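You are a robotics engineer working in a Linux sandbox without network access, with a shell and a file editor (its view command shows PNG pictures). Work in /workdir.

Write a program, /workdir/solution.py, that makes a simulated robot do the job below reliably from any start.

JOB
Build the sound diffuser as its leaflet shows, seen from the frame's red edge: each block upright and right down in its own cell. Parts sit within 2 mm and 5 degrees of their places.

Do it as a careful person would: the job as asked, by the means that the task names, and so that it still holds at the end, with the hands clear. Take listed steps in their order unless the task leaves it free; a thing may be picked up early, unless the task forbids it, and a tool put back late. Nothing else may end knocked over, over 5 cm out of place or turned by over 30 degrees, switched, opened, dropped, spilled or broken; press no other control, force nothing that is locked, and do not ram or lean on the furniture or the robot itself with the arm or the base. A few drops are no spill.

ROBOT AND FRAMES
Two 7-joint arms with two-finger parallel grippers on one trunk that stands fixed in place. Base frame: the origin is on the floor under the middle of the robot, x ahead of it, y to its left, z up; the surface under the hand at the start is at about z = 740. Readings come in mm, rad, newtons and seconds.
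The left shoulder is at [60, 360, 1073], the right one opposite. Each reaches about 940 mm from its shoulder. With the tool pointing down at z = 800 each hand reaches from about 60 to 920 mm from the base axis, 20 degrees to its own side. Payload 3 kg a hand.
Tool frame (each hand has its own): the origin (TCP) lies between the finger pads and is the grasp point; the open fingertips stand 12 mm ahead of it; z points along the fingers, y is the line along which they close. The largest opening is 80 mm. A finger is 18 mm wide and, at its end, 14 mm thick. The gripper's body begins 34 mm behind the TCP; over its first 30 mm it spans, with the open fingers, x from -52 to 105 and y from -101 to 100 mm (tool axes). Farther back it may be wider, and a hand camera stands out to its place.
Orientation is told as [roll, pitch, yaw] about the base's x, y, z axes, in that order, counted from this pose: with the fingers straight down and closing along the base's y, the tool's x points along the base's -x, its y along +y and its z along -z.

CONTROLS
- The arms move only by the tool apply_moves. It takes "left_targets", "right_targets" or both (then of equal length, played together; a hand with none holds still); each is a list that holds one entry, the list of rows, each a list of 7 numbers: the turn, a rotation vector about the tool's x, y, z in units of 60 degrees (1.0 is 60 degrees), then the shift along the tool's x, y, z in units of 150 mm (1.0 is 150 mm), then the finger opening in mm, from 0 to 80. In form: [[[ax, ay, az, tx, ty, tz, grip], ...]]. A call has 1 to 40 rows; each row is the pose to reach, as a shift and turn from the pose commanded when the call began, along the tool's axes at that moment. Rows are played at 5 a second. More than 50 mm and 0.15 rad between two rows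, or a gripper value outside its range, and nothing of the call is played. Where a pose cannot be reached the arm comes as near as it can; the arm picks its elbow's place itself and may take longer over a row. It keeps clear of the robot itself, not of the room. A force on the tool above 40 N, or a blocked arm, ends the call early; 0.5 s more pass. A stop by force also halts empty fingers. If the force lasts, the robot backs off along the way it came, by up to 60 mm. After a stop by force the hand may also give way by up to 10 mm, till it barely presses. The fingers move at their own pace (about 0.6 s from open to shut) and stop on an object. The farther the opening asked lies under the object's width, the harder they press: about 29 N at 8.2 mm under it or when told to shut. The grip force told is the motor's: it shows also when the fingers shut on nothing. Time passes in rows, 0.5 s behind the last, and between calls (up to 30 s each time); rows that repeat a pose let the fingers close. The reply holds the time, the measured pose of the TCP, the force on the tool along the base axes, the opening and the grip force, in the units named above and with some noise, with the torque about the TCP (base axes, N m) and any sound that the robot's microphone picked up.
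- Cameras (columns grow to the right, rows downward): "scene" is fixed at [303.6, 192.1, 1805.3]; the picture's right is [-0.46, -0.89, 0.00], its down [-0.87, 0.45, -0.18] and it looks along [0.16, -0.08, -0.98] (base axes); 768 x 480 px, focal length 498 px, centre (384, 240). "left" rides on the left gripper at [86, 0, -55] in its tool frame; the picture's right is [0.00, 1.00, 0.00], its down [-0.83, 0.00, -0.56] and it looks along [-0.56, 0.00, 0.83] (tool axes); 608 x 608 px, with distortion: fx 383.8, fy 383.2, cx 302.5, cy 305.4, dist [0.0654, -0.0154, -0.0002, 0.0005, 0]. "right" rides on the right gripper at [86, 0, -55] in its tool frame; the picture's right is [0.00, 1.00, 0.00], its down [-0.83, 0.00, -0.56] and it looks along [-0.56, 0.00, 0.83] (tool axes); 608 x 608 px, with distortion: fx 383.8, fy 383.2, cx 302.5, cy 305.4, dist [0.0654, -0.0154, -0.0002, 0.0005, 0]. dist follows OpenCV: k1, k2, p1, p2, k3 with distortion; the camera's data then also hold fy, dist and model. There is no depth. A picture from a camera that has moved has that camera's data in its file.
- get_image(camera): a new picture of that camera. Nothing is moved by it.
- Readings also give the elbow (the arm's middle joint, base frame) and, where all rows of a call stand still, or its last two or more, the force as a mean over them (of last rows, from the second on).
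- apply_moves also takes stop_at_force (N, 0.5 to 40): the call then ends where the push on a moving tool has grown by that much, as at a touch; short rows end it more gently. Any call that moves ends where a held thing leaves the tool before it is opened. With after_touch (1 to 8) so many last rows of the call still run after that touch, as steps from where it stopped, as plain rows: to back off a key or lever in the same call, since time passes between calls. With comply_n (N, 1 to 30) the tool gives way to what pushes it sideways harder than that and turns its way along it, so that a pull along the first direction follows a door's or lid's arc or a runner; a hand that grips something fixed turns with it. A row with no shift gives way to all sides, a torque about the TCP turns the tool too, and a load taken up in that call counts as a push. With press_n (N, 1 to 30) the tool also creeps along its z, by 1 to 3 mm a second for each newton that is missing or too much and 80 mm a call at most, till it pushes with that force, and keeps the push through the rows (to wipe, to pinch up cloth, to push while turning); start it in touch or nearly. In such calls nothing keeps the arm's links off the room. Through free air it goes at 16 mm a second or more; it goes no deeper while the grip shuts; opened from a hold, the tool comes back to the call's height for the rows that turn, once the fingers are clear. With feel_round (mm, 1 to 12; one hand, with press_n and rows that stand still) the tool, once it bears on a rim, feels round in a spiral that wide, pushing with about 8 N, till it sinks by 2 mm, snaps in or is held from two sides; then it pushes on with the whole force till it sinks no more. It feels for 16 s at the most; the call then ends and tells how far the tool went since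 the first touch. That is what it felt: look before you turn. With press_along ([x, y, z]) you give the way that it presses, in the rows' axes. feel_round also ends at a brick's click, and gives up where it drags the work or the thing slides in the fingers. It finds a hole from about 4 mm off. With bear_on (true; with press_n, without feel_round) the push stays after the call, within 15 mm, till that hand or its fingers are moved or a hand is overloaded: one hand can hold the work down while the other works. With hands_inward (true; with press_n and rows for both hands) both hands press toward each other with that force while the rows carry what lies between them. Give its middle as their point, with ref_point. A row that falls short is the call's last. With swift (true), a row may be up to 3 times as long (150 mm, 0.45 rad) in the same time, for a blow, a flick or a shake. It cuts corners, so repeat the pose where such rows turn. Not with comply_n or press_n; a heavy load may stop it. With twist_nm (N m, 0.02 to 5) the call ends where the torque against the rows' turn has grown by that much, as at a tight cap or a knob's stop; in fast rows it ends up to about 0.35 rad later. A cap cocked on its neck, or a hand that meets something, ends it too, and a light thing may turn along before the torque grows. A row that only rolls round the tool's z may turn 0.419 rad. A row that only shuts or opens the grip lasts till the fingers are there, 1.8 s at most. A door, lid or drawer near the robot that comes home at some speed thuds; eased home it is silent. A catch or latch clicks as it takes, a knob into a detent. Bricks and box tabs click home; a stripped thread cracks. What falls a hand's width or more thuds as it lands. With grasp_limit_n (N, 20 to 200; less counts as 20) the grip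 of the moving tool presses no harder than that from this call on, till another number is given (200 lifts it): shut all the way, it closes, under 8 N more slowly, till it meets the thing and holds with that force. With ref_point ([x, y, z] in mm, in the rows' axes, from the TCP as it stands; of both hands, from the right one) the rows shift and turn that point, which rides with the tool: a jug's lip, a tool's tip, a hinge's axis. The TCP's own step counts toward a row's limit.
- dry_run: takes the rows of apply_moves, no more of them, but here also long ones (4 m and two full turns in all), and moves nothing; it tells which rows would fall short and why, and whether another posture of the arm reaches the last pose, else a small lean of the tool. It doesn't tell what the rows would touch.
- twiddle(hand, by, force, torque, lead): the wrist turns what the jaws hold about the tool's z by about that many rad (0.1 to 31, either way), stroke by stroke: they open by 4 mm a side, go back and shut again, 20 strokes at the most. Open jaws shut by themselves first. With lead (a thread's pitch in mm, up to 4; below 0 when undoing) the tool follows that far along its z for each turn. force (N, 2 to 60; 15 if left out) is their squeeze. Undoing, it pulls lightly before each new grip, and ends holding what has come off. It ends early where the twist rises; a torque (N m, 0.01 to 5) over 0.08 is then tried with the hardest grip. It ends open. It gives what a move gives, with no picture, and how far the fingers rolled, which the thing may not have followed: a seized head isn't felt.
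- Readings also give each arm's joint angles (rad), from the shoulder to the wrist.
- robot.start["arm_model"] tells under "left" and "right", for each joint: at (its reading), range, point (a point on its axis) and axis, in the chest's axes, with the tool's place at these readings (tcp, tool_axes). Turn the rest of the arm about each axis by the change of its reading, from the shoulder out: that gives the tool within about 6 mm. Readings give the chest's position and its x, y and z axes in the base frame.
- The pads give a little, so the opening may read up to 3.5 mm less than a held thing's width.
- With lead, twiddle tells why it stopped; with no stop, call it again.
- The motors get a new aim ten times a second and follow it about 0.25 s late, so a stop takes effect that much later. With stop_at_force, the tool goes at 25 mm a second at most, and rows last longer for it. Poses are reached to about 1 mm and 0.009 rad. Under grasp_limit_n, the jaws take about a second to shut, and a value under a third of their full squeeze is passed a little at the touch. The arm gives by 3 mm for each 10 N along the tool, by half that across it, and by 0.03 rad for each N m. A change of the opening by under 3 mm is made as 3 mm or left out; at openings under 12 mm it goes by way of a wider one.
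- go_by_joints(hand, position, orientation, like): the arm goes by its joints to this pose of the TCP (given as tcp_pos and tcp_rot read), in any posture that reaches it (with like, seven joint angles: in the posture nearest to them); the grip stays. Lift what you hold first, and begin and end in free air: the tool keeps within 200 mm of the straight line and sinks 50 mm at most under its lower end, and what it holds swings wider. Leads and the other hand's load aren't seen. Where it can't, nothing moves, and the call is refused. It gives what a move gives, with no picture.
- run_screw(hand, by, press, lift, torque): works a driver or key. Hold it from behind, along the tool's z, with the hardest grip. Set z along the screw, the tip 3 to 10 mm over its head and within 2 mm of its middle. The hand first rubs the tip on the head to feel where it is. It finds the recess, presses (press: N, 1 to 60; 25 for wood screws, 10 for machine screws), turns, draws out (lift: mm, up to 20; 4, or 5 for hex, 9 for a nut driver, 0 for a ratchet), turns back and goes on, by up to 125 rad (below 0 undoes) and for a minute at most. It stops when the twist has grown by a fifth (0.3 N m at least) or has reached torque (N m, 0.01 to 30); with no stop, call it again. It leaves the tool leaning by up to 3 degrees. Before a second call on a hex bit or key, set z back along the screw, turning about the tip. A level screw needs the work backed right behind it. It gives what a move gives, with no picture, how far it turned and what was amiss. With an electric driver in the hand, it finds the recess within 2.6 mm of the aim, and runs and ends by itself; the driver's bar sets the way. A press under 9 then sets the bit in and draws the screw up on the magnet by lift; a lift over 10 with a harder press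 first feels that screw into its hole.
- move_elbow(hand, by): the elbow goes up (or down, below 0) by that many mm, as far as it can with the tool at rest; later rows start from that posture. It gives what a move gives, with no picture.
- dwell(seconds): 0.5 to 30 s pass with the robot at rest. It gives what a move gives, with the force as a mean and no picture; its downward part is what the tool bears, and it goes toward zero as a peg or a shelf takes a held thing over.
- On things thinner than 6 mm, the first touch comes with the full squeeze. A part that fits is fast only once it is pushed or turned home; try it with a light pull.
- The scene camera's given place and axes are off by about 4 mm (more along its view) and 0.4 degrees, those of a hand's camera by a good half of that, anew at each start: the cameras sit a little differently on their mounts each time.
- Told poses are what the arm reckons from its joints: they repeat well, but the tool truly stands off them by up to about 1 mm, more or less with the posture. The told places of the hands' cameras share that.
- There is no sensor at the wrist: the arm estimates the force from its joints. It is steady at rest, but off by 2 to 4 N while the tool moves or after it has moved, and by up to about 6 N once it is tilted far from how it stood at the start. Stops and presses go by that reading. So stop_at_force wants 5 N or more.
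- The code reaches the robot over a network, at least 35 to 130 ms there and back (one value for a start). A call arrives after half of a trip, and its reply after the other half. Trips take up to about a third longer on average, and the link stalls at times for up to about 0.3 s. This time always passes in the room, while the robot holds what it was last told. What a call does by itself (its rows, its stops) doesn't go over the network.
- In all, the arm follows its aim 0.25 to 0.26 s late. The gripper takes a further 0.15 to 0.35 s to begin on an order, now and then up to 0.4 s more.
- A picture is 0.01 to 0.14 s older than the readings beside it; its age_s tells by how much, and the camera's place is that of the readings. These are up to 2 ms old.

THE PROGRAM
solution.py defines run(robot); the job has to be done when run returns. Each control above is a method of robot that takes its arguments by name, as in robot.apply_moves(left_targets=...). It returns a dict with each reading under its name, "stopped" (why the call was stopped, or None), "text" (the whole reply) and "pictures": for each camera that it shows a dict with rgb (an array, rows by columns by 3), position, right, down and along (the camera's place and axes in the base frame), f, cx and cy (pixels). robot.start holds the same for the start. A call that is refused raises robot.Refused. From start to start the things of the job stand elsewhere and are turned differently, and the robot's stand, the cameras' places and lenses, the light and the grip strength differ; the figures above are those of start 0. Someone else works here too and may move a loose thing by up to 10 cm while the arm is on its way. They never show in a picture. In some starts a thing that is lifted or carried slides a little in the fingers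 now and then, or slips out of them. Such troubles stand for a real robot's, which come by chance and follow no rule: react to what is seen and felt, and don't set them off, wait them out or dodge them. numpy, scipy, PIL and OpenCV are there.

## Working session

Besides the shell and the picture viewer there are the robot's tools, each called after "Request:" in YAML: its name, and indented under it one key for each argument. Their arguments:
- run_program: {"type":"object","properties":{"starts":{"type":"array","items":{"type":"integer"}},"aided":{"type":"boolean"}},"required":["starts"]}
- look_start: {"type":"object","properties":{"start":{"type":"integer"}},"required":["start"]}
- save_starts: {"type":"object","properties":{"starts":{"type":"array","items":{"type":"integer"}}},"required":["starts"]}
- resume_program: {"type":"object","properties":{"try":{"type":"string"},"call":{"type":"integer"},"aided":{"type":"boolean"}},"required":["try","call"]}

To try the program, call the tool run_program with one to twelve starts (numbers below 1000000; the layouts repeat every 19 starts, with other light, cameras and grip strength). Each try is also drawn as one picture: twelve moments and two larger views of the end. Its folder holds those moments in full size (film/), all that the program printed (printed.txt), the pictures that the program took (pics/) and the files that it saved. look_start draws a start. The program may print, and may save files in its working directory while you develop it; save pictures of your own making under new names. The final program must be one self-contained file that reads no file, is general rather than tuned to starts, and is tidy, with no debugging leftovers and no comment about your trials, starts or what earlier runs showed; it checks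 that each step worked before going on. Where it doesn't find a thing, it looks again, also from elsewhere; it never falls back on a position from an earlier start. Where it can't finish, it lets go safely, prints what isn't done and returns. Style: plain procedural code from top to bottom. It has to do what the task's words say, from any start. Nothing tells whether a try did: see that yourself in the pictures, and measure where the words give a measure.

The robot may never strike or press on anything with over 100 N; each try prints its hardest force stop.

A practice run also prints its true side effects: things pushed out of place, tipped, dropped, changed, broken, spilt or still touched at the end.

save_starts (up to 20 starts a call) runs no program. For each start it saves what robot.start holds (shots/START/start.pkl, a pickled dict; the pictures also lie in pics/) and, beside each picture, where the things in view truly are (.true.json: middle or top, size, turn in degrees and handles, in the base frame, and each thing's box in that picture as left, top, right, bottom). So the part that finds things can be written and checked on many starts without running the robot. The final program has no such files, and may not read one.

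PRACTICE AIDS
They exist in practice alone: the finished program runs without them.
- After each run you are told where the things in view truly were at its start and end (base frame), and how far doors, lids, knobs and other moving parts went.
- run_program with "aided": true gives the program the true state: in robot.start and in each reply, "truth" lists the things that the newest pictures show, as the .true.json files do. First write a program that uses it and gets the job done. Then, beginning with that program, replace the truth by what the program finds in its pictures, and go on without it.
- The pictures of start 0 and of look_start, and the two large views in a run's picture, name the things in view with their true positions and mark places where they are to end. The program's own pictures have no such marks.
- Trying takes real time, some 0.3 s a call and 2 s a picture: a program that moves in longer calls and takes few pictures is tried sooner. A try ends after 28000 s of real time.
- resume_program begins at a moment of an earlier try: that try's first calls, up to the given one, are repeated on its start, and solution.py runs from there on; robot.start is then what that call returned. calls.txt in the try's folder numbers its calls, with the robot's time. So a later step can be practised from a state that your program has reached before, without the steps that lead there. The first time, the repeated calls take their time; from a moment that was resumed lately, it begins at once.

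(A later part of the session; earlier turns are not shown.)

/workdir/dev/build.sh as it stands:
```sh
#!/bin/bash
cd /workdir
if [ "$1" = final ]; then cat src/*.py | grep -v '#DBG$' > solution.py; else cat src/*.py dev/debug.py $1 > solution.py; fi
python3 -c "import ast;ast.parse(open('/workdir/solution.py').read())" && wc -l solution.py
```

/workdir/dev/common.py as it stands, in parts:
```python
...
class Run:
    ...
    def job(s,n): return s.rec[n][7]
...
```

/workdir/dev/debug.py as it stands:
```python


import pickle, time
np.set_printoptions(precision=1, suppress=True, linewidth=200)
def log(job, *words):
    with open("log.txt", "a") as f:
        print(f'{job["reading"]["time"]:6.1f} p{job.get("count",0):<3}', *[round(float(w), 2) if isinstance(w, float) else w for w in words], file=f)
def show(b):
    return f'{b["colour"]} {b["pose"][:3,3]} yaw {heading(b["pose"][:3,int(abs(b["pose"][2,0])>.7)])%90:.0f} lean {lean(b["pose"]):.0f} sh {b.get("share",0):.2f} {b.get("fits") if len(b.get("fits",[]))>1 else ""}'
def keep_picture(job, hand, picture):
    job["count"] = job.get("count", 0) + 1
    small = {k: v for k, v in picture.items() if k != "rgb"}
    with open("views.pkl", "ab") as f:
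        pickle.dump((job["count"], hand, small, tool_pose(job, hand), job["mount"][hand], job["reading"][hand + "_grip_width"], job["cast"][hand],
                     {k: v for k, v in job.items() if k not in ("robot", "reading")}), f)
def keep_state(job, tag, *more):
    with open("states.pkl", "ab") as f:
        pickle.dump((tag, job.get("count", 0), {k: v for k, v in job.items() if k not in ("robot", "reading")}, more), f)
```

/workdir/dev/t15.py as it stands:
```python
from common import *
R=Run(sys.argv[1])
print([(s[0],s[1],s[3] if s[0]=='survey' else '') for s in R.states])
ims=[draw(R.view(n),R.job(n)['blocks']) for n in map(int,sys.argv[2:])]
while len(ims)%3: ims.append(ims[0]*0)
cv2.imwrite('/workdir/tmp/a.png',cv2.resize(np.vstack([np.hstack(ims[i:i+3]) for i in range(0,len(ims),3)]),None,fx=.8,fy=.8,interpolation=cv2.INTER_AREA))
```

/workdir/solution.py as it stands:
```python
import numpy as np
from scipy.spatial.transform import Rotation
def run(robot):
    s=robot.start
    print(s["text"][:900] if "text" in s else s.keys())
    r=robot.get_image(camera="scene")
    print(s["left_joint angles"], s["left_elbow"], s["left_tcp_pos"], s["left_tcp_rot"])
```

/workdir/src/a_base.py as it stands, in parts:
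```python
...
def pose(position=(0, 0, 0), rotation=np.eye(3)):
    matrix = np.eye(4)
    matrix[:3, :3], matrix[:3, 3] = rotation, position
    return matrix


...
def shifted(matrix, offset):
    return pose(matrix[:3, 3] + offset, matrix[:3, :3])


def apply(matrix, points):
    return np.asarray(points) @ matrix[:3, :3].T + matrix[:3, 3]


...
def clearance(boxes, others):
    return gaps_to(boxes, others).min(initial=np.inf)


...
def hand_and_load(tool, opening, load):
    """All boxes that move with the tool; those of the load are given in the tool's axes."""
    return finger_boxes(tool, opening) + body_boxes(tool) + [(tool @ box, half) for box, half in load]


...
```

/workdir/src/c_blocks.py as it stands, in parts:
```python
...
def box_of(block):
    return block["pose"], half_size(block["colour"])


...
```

Request:
resume_program:
  try: "027_start6"
  call: 656

```text
start 6: the program ran to its end; ended at 1132 s after 1 calls; force stops 0; side effects: none; picture: runs/028_start6/film.png
truly, at the start (base frame, mm): white diffuser block middle [330.0, -120.0, 768.0], turned -7.0 degrees; white diffuser block middle [317.0, -237.0, 768.0], turned -6.0 degrees; white diffuser block middle [336.0, 92.0, 768.0], turned -93.0 degrees; white diffuser block middle [368.0, -370.0, 768.0], turned 1.0 degrees; orange diffuser block middle [336.0, 18.0, 782.0], turned -87.0 degrees; orange diffuser block middle [336.0, -452.0, 782.0], turned -94.0 degrees; orange diffuser block middle [411.0, 92.0, 782.0], turned -90.0 degrees; orange diffuser block middle [427.0, -373.0, 782.0], turned -165.0 degrees; orange diffuser block middle [411.0, 18.0, 782.0], turned -94.0 degrees; blue diffuser block middle [411.0, -452.0, 796.0], turned -90.0 degrees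; blue diffuser block middle [485.0, 118.0, 796.0], turned -70.0 degrees; blue diffuser block middle [486.0, -378.0, 796.0], turned -94.0 degrees; blue diffuser block middle [486.0, 18.0, 796.0], turned -90.0 degrees; blue diffuser block middle [486.0, -452.0, 796.0], turned -87.0 degrees; brown diffuser block middle [561.0, 92.0, 810.0], turned -94.0 degrees; brown diffuser block middle [561.0, -378.0, 810.0], turned -90.0 degrees
truly, at the end (base frame, mm): white diffuser block middle [556.0, -275.0, 777.0], turned -90.0 degrees; orange diffuser block middle [515.0, -274.0, 791.0], turned 180.0 degrees; blue diffuser block middle [558.0, -74.0, 809.0], turned -90.0 degrees; blue diffuser block middle [557.0, -233.0, 805.0], turned -90.0 degrees; blue diffuser block middle [515.0, -190.0, 805.0], turned -90.0 degrees; blue diffuser block middle [472.0, -274.0, 805.0], turned -90.0 degrees; brown diffuser block middle [322.0, 77.0, 810.0], turned -90.0 degrees; brown diffuser block middle [518.0, -2.0, 769.0], turned 8.0 degrees; brown diffuser block middle [561.0, -452.0, 810.0], turned -94.0 degrees; diffuser frame middle [515.0, -169.0, 761.0], turned -90.0 degrees; green project board middle [451.0, -180.0, 745.0], turned -90.0 degrees; cassette middle [506.0, 205.0, 775.0], turned 177.0 degrees; cassette middle [506.0, 265.0, 775.0], turned -180.0 degrees; cassette middle [506.0, 325.0, 775.0], turned -177.0 degrees; folded teal t-shirt middle [465.0, -679.0, 769.0], turned -89.0 degrees; diffuser leaflet middle [779.0, -230.0, 873.0], turned -88.0 degrees
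time: 1132.2
left_tcp_pos: [491.8, 4.2, 809.1]
left_tcp_rot: [-0.007, -0.534, -0.213]
left_ft_force: [1.4, 0.5, -0.8]
left_moment: [-0.36, -0.02, -0.12]
left_grip_width: 47.6
left_grip_force: 0.0
left_joint angles: [-1.721, -0.646, 2.379, 2.382, -0.557, -0.229, 1.223]
left_elbow: [151.9, 134.1, 1290.0]
right_tcp_pos: [328.8, -580.6, 1090.0]
right_tcp_rot: [-0.002, 0.004, -0.007]
right_ft_force: [0.8, -0.8, -0.9]
right_moment: [-0.03, 0.27, 0.09]
right_grip_width: 47.6
right_grip_force: 0.1
right_joint angles: [-0.255, -0.7, -0.38, 2.621, -0.264, 1.197, -0.445]
right_elbow: [-88.1, -353.1, 1364.0]
left joints allow a turn about the tool's z of: [5.934, -2.443]
the left forearm leant on something, up to 44 N
chest position: [-0.1, -0.0, 1073.2]
chest axes: [[1.0, 0.0, 0.0], [0.0, 1.0, 0.0], [0.0, 0.0, 1.0]]
hardest press of base, trunk or arm so far: 42 N
stops so far: 1
stopped in row 7 (
[-1.721, -0.646, 2.379, 2.382, -0.557, -0.229, 1.223] [151.9, 134.1, 1290.0] [491.8, 4.2, 809.1] [-0.007, -0.534, -0.213]
```

```bash
cd /workdir && ls runs/028_start6/pics runs/028_start6/film; tail -5 runs/028_start6/printed.txt | cut -c1-600; awk '$1>960 && $1<1100' runs/027_start6/log.txt | cut -c1-170 | grep -v "line up\|hold\|  look" | head -50
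```

```text
runs/028_start6/film:
00_0s.png
01_38s.png
02_90s.png
03_138s.png
04_200s.png
05_285s.png
06_364s.png
07_499s.png
08_702s.png
09_873s.png
10_1022s.png
11_1132s.png

runs/028_start6/pics:
712_scene.json
712_scene.png
chest axes: [[1.0, 0.0, 0.0], [0.0, 1.0, 0.0], [0.0, 0.0, 1.0]]
hardest press of base, trunk or arm so far: 42 N
stops so far: 1
stopped in row 7 (
[-1.721, -0.646, 2.379, 2.382, -0.557, -0.229, 1.223] [151.9, 134.1, 1290.0] [491.8, 4.2, 809.1] [-0.007, -0.534, -0.213]
 961.7 p181 TRANSFER right brown [560.5  92.1 810.6] yaw 88 lean 0 sh 0.83  grasp [ 0.  0. 49.] yaw -2 tilt 0 to (0, 5) 0
 968.6 p183   grip 37.8 32.0 [-0.3  0.2  0.5]
 978.3 p185   frame 0.96 [-0.2 -0.1 -0. ] (0, 0)
 983.9 p185 move ended right stopped in row 9 (right hand): the force on the tool changed by as much as  [ 0.8 -0.3  8.2] 0.24
 983.9 p185   down [ 0.3  0.3 -0.8] [0.6, -0.5, -0.1]
 986.1 p186 TRANSFER right brown [560.3  18.4 810.6] yaw 3 lean 0 sh 0.84  grasp [ 0.  0. 49.] yaw 3 tilt 0 to (1, 4) 0
 992.6 p188   grip 37.8 32.0 [-0.   0.2  0.1]
 996.2 p188 DROP brown [  4.9  79.4 239. ]
1000.7 p188 settling right [1.8 2.7 8.6]
1002.1 p188 move ended right  [1.8 2.6 8.6] 1.24
1003.3 p188 settling right [-3.  -1.4 -9.1]
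1004.7 p188 move ended right  [-2.9 -1.4 -9.2] 1.33
1007.8 p188   UNWOUND right [ 330.8 -580.7 1090.3] None
1011.4 p188 settling right [0.  3.8 9.8]
1012.7 p188 move ended right  [ 0.3  3.9 10. ] 1.97
1016.2 p189 settling right [-0.7 -3.8 -8.4]
1017.6 p189 move ended right  [-0.9 -3.8 -8.5] 1.93
1021.5 p189   UNWOUND right [ 330.7 -580.4 1089.6] None
1038.2 p194   elbow right [-128.0, -440.1, 1327.9] [-63.8, -317.0, 1371.8] None [ 0.4  0.2 -0.1]
1046.9 p197   found brown [517.3  -2.3 769.6] yaw 77 lean 90 sh 0.82  True
1046.9 p197   askew? brown [473.7 -75.  819.6] yaw 0 lean 0 sh 0.30  brown [482.3 -67.5 823.2] yaw 2 lean 12 sh 0.80 
1046.9 p197   askew? orange [517.3 -74.  791.6] yaw 88 lean 0 sh 0.39  orange [518.1 -73.8 790.2] yaw 88 lean 6 sh 0.54 
1046.9 p197   UNKNOWN brown diffuser block [482.0, -67.0, 823.0] 12
1046.9 p197 survey 9 {'white': 0, 'orange': 0, 'blue': 0, 'brown': 0}
1046.9 p197 TRANSFER left brown [473.5 -74.8 819.6] yaw 90 lean 0 sh 0.96  grasp [ 0.  0. 49.] yaw 0 tilt 0 to (array([321. ,  76.8, 810.6]), 0) 0
1078.8 p201   elbow left [-147.1, 554.2, 1234.8] [-143.0, 484.9, 1295.9] None [-0.4 -0.4  0.2]
1085.0 p204   found brown [482.7 -67.3 821.2] yaw 0 lean 12 sh 0.88  True
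1085.0 p204   askew? orange [ 561.4 -202.4  791.6] yaw 1 lean 0 sh 0.50  orange [ 568.3 -205.1  788. ] yaw 1 lean 13 sh 0.73 
1085.0 p204 survey 6 {'white': 0, 'orange': 0, 'blue': 0, 'brown': 0}
1085.0 p204 TRANSFER right brown [482.7 -67.3 821.2] yaw 0 lean 12 sh 0.88  grasp [ 0.  0. 49.] yaw 1 tilt 0 to (array([321. ,  76.8, 810.6]), 0) 0
```

View /workdir/runs/028_start6/film.png

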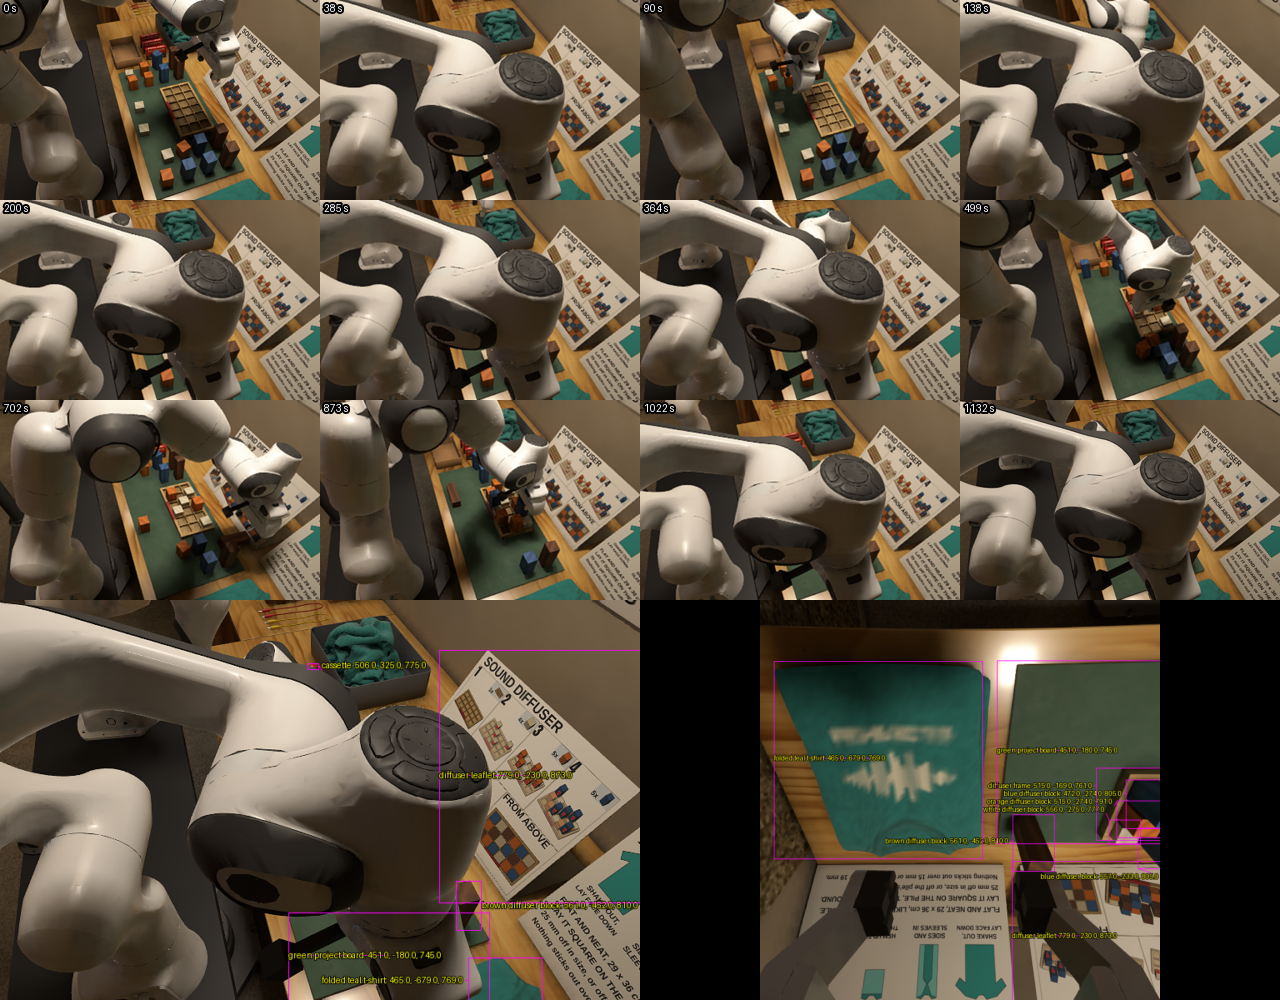

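```bash
cd /workdir && dev/build.sh && cat dev/common.py && cat > dev/t30.py <<'E'
from common import *
r=Run('027_start6'); job=r.job(210)
tool=pose([491.8,4.2,809.1],Rotation.from_euler("xyz",[-0.007,-0.534,-0.213]).as_matrix()@TOOL_DOWN)
print(tool)
for dz in (0,-25):
  t=shifted(tool,dz*UP)
  for b in job['blocks']:
    g=[clearance([bx],[box_of(b)]) for bx in hand_and_load(t,AJAR,[])]
    if min(g)<30: print(dz,show(b),np.round(g))
E
cd dev && OMP_NUM_THREADS=1 python3 t30.py; python3 t15.py 027_start6 209 210 211
```

```text
1504 solution.py
import sys,pickle,time,glob,json,os
import numpy as np
src=''.join(open(f).read() for f in sorted(glob.glob('/workdir/src/*.py')))+open('/workdir/dev/debug.py').read()
exec(compile(src,'all','exec'))
np.set_printoptions(precision=2,suppress=True,linewidth=170)
def log(job,*w): print(*w)
def keep_state(*a): pass
def truth(start):
    T={}
    for t in json.load(open(f'/workdir/shots/{start%19}/pics/000_scene.true.json'))['things']:
        T[tuple(t['centre'])]=t
    return [(t['name'].split()[0],pose(t['centre'],turn('z',t['yaw'])),t['tilt']) for t in T.values()]
def old(start,tags=('survey',)):
    D=pickle.load(open(glob.glob(f'/workdir/runs/00[56]_start{start}/pics.pkl')[0],'rb'))
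    cast={h:colour_cast([make_view(p,tool,D[h][1],80,[0,0,0]) for tag,hh,p,tool,_ in D['pics'] if tag=='cal' and hh==h],D[h][0]) for h in HANDS}
    return D,[make_view(p,D['right'][0]@np.linalg.inv(D[h][0])@tool,D[h][1],80,cast[h]) for tag,h,p,tool,_ in D['pics'] if tag in tags]
def records(path):
    out=[]
    with open(path,'rb') as f:
        while True:
            try: out.append(pickle.load(f))
            except EOFError: return out
class Run:
    def __init__(s,name):
        s.dir=glob.glob(f'/workdir/runs/{name}')[0]; s.rec={r[0]:r for r in records(s.dir+'/views.pkl')}
        s.files=[f for f in sorted(glob.glob(s.dir+'/pics/*.png'),key=lambda f:int(os.path.basename(f).split('_')[0])) if not os.path.basename(f).startswith('000') and 'scene' not in f]
        s.states=records(s.dir+'/states.pkl') if os.path.exists(s.dir+'/states.pkl') else []
    def view(s,n):
        _,h,p,tool,mount,w,cast,_=s.rec[n]
        return make_view({**p,'rgb':cv2.imread(s.files[n-1])[:,:,::-1]},tool,mount,w,cast)
    def job(s,n): return s.rec[n][7]
def draw(v,blocks,gamma=.7):
    im=(255*(np.clip(v['rgb'],0,255)/255)**gamma).astype(np.uint8)[:,:,::-1].copy()
    for b in blocks:
        o,_,_=box_edges(*box_of(b),v['camera'][:3,3],2)
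        for u in project(v,apply(b['pose'],o)): cv2.circle(im,tuple(np.round(u).astype(int).tolist()),0,(0,255,255),-1)
    return im
[[ -0.84   0.21   0.5  491.8 ]
 [  0.18   0.98  -0.11   4.2 ]
 [ -0.51  -0.01  -0.86 809.1 ]
 [  0.     0.     0.     1.  ]]
0 orange [ 473.03 -117.41  791.61] yaw 1 lean 0 sh 0.85  [ 62.  60.  52. 124. 125. 128.  14.  87.  90.]
0 orange [516.06 -75.05 791.61] yaw 90 lean 0 sh 0.89  [ 20.  17.  16.  81.  83.  86.  31.  80. 107.]
0 brown [322.65 -42.81 769.6 ] yaw 89 lean 90 sh 0.78  [130. 125. 121. 143. 139. 134.  71.  26.  86.]
0 brown [517.44  -1.67 769.6 ] yaw 77 lean 90 sh 0.67  [  6.  22.  27.   5.  22.  27.  34.  36. 110.]
0 brown [321.83  76.5  810.6 ] yaw 0 lean 0 sh 0.86  [147. 143. 126. 147. 143. 126.  58.   8.  45.]
-25 orange [ 473.03 -117.41  791.61] yaw 1 lean 0 sh 0.85  [ 62.  60.  52. 124. 125. 128.   4.  87.  73.]
-25 orange [516.06 -75.05 791.61] yaw 90 lean 0 sh 0.89  [20. 17. 16. 81. 83. 86. 10. 80. 86.]
-25 brown [322.65 -42.81 769.6 ] yaw 89 lean 90 sh 0.78  [130. 125. 108. 143. 139. 123.  59.  14.  61.]
-25 brown [517.44  -1.67 769.6 ] yaw 77 lean 90 sh 0.67  [ 5.  5.  8.  5.  5.  8. 13. 28. 89.]
-25 brown [321.83  76.5  810.6 ] yaw 0 lean 0 sh 0.86  [147. 143. 126. 147. 143. 126.  58.   8.  33.]
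[('survey', 17, (6,)), ('truth', 21, ''), ('survey', 32, (9,)), ('truth', 33, ''), ('survey', 54, (9,)), ('truth', 55, ''), ('survey', 66, (9,)), ('truth', 67, ''), ('survey', 110, (9,)), ('truth', 110, ''), ('survey', 121, (9,)), ('truth', 121, ''), ('look', 128, ''), ('survey', 134, (6,)), ('truth', 134, ''), ('survey', 197, (9,)), ('truth', 197, ''), ('look', 198, ''), ('survey', 204, (6,)), ('truth', 204, ''), ('survey', 216, (6,)), ('truth', 216, ''), ('survey', 228, (6,)), ('truth', 228, ''), ('survey', 604, (9,)), ('truth', 604, '')]
```

View /workdir/tmp/a.png

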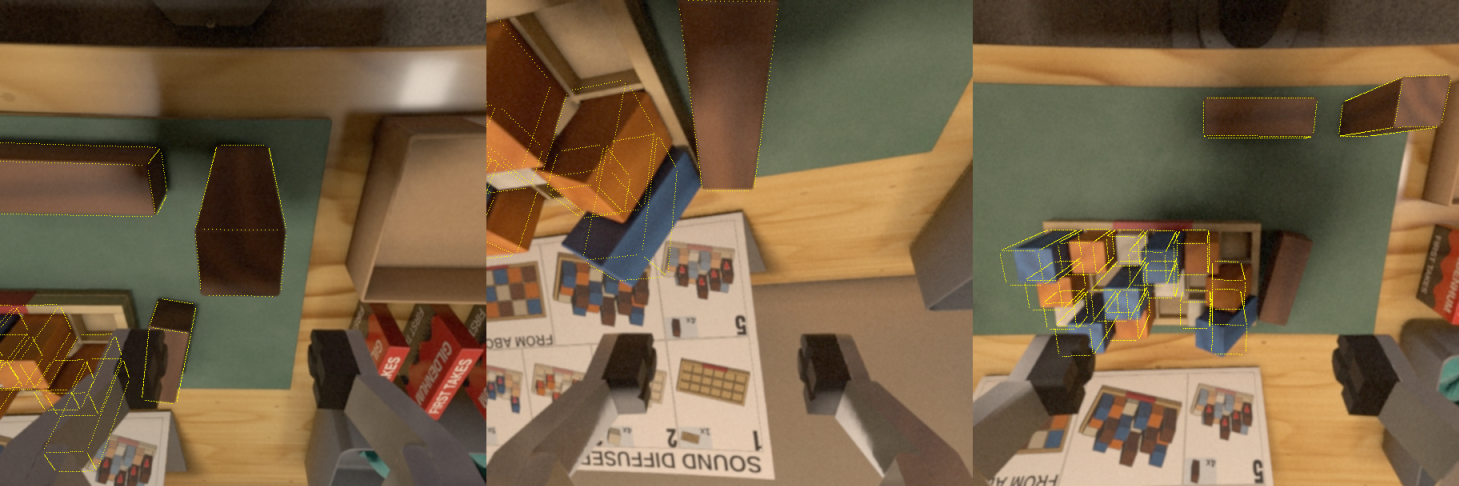

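```bash
cd /workdir/dev && OMP_NUM_THREADS=1 python3 t15.py 027_start6 205 206 207 208 >/dev/null; awk '$1>1084 && $1<1117' ../runs/027_start6/log.txt | cut -c1-170; sed -n 636,652p ../runs/027_start6/calls.txt
```

```text
1085.0 p204   found brown [482.7 -67.3 821.2] yaw 0 lean 12 sh 0.88  True
1085.0 p204   askew? orange [ 561.4 -202.4  791.6] yaw 1 lean 0 sh 0.50  orange [ 568.3 -205.1  788. ] yaw 1 lean 13 sh 0.73 
1085.0 p204 survey 6 {'white': 0, 'orange': 0, 'blue': 0, 'brown': 0}
1085.0 p204 TRANSFER right brown [482.7 -67.3 821.2] yaw 0 lean 12 sh 0.88  grasp [ 0.  0. 49.] yaw 1 tilt 0 to (array([321. ,  76.8, 810.6]), 0) 0
1099.1 p205   look brown [481.9 -67.4 823. ] yaw 90 lean 12 sh 0.95  [-0.7 -0.1  1.8]
1102.3 p206   look brown [481.9 -67.5 823.3] yaw 89 lean 12 sh 0.88  [-0.  -0.1  0.3]
1104.2 p206   grip 37.8 31.7 [ 0.9 -0.4 -0.4]
1108.4 p207   hold 0.89  0.99 0 0 [-0.8  0.4  0. ] [-0.2 -0.3 -0. ]
1111.7 p208   hold 0.9  0.97 0 0 [ 0.1 -0.   0. ] [ 0.1  0.2 -0. ]
1113.6 p208 move ended right stopped in row 5 (right hand): the force on the tool changed by as much as  [-0.1  0.3  9. ] 0.13
1113.6 p208   down [-0.2  0.1 -0. ] [0.1, -0.3, 1.2]
1116.0 p209   look brown [321.8  76.5 810.6] yaw 0 lean 0 sh 0.86  [ 0.8 -0.3 -0. ]
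636 1094.6 s get_image
637 1095.9 s dry_run
638 1099.1 s apply_moves
639 1099.2 s get_image
640 1102.3 s apply_moves
641 1102.4 s get_image
642 1104.2 s apply_moves
643 1108.4 s apply_moves
644 1108.5 s get_image
645 1110.2 s apply_moves
646 1111.7 s apply_moves
647 1111.8 s get_image
648 1113.6 s apply_moves
649 1114.8 s apply_moves
650 1116.0 s apply_moves
651 1116.0 s get_image
652 1121.1 s apply_moves
```

View /workdir/tmp/a.png

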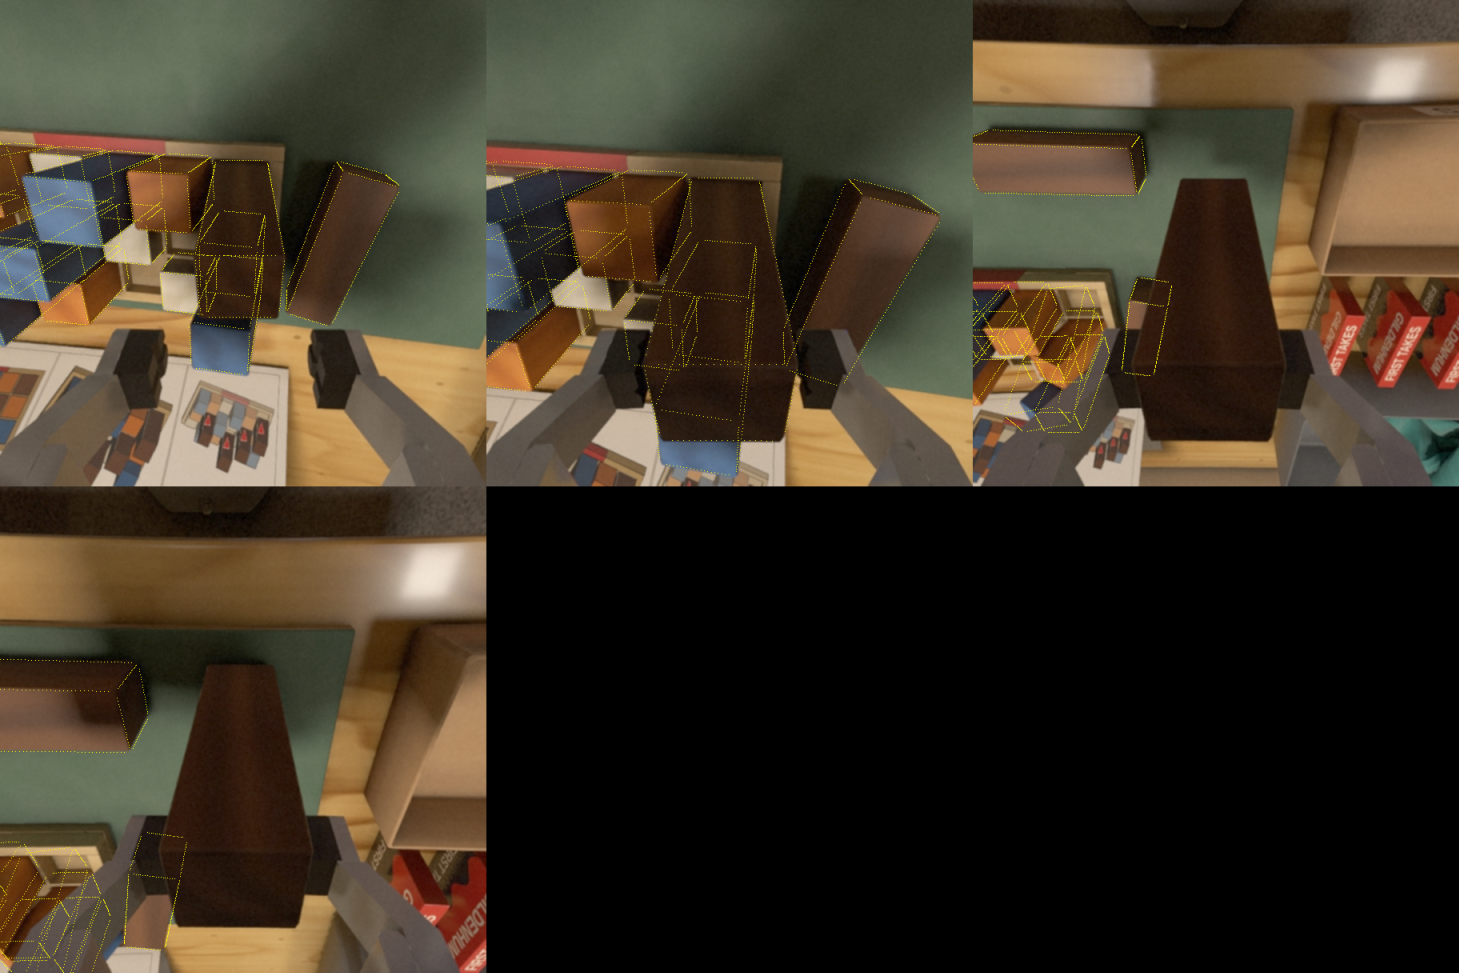

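```bash
cd /workdir/dev && cat > t30.py <<'E'
from common import *
s=pickle.load(open('/workdir/shots/6/start.pkl','rb')); m=s['arm_model']['left']
q=np.array([-1.721, -0.646, 2.379, 2.382, -0.557, -0.229, 1.223]); T=np.eye(4); P=[]
for a,p,ax,v in zip(m['at'],m['point'],m['axis'],q):
    R=Rotation.from_rotvec(np.array(ax)*(v-a)).as_matrix(); P.append((apply(T,p)+s['chest position'],T[:3,:3]@ax)); T=T@pose(np.array(p)-R@p,R)
tool=pose([491.8,4.2,809.1],Rotation.from_euler("xyz",[-0.007,-0.534,-0.213]).as_matrix()@TOOL_DOWN)
print(apply(T,m['tcp'])+s['chest position'])
for p,a in P: print(p,a,apply(np.linalg.inv(tool),p))
print(apply(np.linalg.inv(tool),[[341,57.5,870],[341,95.5,870],[303,57.5,870],[303,95.5,870]]))
E
OMP_NUM_THREADS=1 python3 t30.py; ls /workdir/start0/pics
```

```text
[491.25   3.43 809.14]
[  59.9  360.  1073.2] [ 0.  0. -1.] [ 293.69  253.09 -482.26]
[  59.9  360.  1073.2] [-0.99 -0.15  0.  ] [ 293.69  253.09 -482.26]
[  88.38  171.92 1325.53] [-0.09  0.6  -0.8 ] [ 107.08   74.   -663.81]
[ 151.87  133.37 1289.66] [0.63 0.65 0.42] [  64.9    50.21 -597.03]
[381.39 113.65 971.51] [-0.46 -0.11  0.88] [  30.14   82.19 -207.09]
[381.39 113.65 971.51] [0.86 0.16 0.48] [  30.14   82.19 -207.09]
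[441.64  15.03 895.19] [-0.5   0.12  0.86] [   0.35   -0.72 -100.22]
[[ 105.57   19.28 -133.31]
 [ 112.49   56.4  -137.66]
 [ 137.54   11.12 -152.16]
 [ 144.46   48.23 -156.51]]
000_left.json
000_left.png
000_right.json
000_right.png
000_scene.json
000_scene.png
```

View /workdir/runs/028_start6/film/08_702s.png

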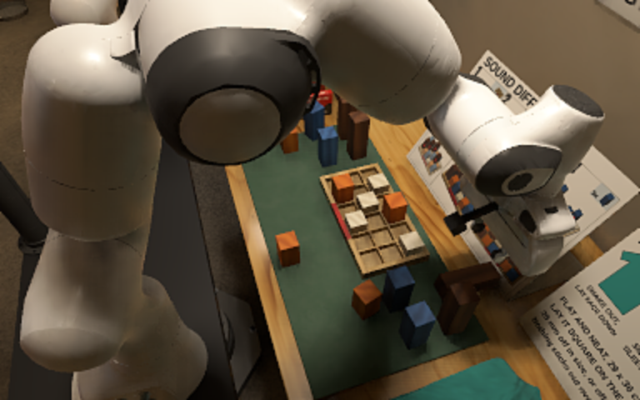

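```bash
cd /workdir && cp -r src tmp/src_028 && cat dev/tt.sh dev/t22.py dev/ed.py dev/t27.py
```

```text
#!/bin/bash
# tt.sh "cases of 1" "cases of 2"
cd /workdir/dev; export OMP_NUM_THREADS=1 OPENBLAS_NUM_THREADS=1
timeout 560 python3 t22.py 1 $1 > ../tmp/p1.txt 2>&1 & timeout 560 python3 t22.py 2 $2 > ../tmp/p2.txt 2>&1; wait
cat ../tmp/p1.txt ../tmp/p2.txt | sed 's/array//; s/np.float64//; s/  */ /g' | cut -c1-120
# offline planner on the dropped states
from common import *
import common, collections, copy
class Rb:
    def dry_run(s,**k): return {'text':'every row is in reach'}
common.make_room_for=lambda *a:None
def stray(job,b):
    return not is_built_in(job,b) and (lean(b['pose'])>4 or b['pose'][2,3]-HEIGHT[b['colour']]/2>job['frame'][2,3]-18)
def kind(job,b):
    loc=apply(np.linalg.inv(job['frame']),b['pose'][:3,3])
    return b['colour'][:2]+('F' if (abs(loc[:2])<FRAME_HALF+10).all() else 'm')+('flat' if np.abs(b['pose'][2,:3]).max()>.997 else 'tilt')+'%d'%lean(b['pose'])
def play(job,verbose=False):
    job=copy.deepcopy(job); job['robot']=Rb(); n=0; [b.setdefault('moves',b.get('times moved',0)) for b in job['blocks']]
    while n<25:
        if not any(stray(job,b) for b in job['blocks']): return n
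        wanted={job['plan'][c] for c in open_cells(job)}
        colour=next(c for c in HEIGHT if c in wanted); tr=next_transfer(job,colour)
        if tr is None: return -1
        h,b,g,goal=tr; cell=cell_of(job,{**b,'pose':goal})
        if verbose: print(f"{h[0]}:{colour[:2]}/{kind(job,b)}{cell_of(job,b) or ''} g{g[:3,3].round()} t{lean(b['pose']@g):.0f}>{lean(goal@g):.0f} y{yaw_of(b['pose']@g):.0f}>{yaw_of(goal@g):.0f} {cell or (goal[:3,3].round(),lean(goal).round())}")
        b['pose']=goal; b['moves']=b.get('moves',0)+1; job['hand']=h; n+=1
    return -2
def cases(k):
    return [(i,name,step,job) for i,(name,step,job) in enumerate(pickle.load(open(f'/workdir/tmp/drops{k}.pkl','rb'))) if any(stray(job,b) and b.get('dropped') for b in job['blocks'])]
if __name__=='__main__':
    C=cases(sys.argv[1]); res=collections.Counter(); only=list(map(int,sys.argv[2:])); bad=[]
    for i,name,step,job in C:
        if only and i not in only: continue
        t=time.time(); r=play(job,bool(only)); res[r]+=1
        if r<0 or only: bad.append(i); print(i,name[-7:],step,r,[(kind(job,b),apply(np.linalg.inv(job['frame']),b['pose'][:3,3]).round().tolist()) for b in job['blocks'] if stray(job,b)],'%.0fs'%(time.time()-t),flush=True)
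    print(len(C),sorted(res.items()),*bad)
def sub(f,a,b):
    f='/workdir/src/'+f; s=open(f).read(); assert s.count(a)>=1,(f,a); open(f,'w').write(s.replace(a,b))
def func(f,name,new):
    import re
    f='/workdir/src/'+f; s=open(f).read(); a=s.index('def '+name+'(')
    m=re.search(r'\n\n\n(?=\S)',s[a:]); b=a+m.start()+1 if m else len(s)
    t=s[:a]+new.strip('\n')+'\n'+s[b:] if new.strip() else s[:a]+s[b+2:]
    open(f,'w').write(t)
# offline: seated check on final surveys, and add_missing_blocks on saved survey states
from common import *
import common
def lfa(job,b): print('   (above)',show(b)); return b['share']>.75
common.look_from_above=lfa
for a in sys.argv[1:]:
    name,n=a.split(':'); R=Run(name); S=[s for s in R.states if s[0]=='survey']
    tag,n,job,more=S[-1] if n=='end' else [s for s in S if s[1]>=int(n)][0]
    ns=[k for k in sorted(R.rec) if k<=n][-more[0]:]; V=[R.view(k) for k in ns]; t=time.time()
    print(a,len(V),{c:missing(job,c) for c in HEIGHT})
    update_blocks(job,V); print('   ->',{c:missing(job,c) for c in HEIGHT},'%.0fs'%(time.time()-t),flush=True)
```

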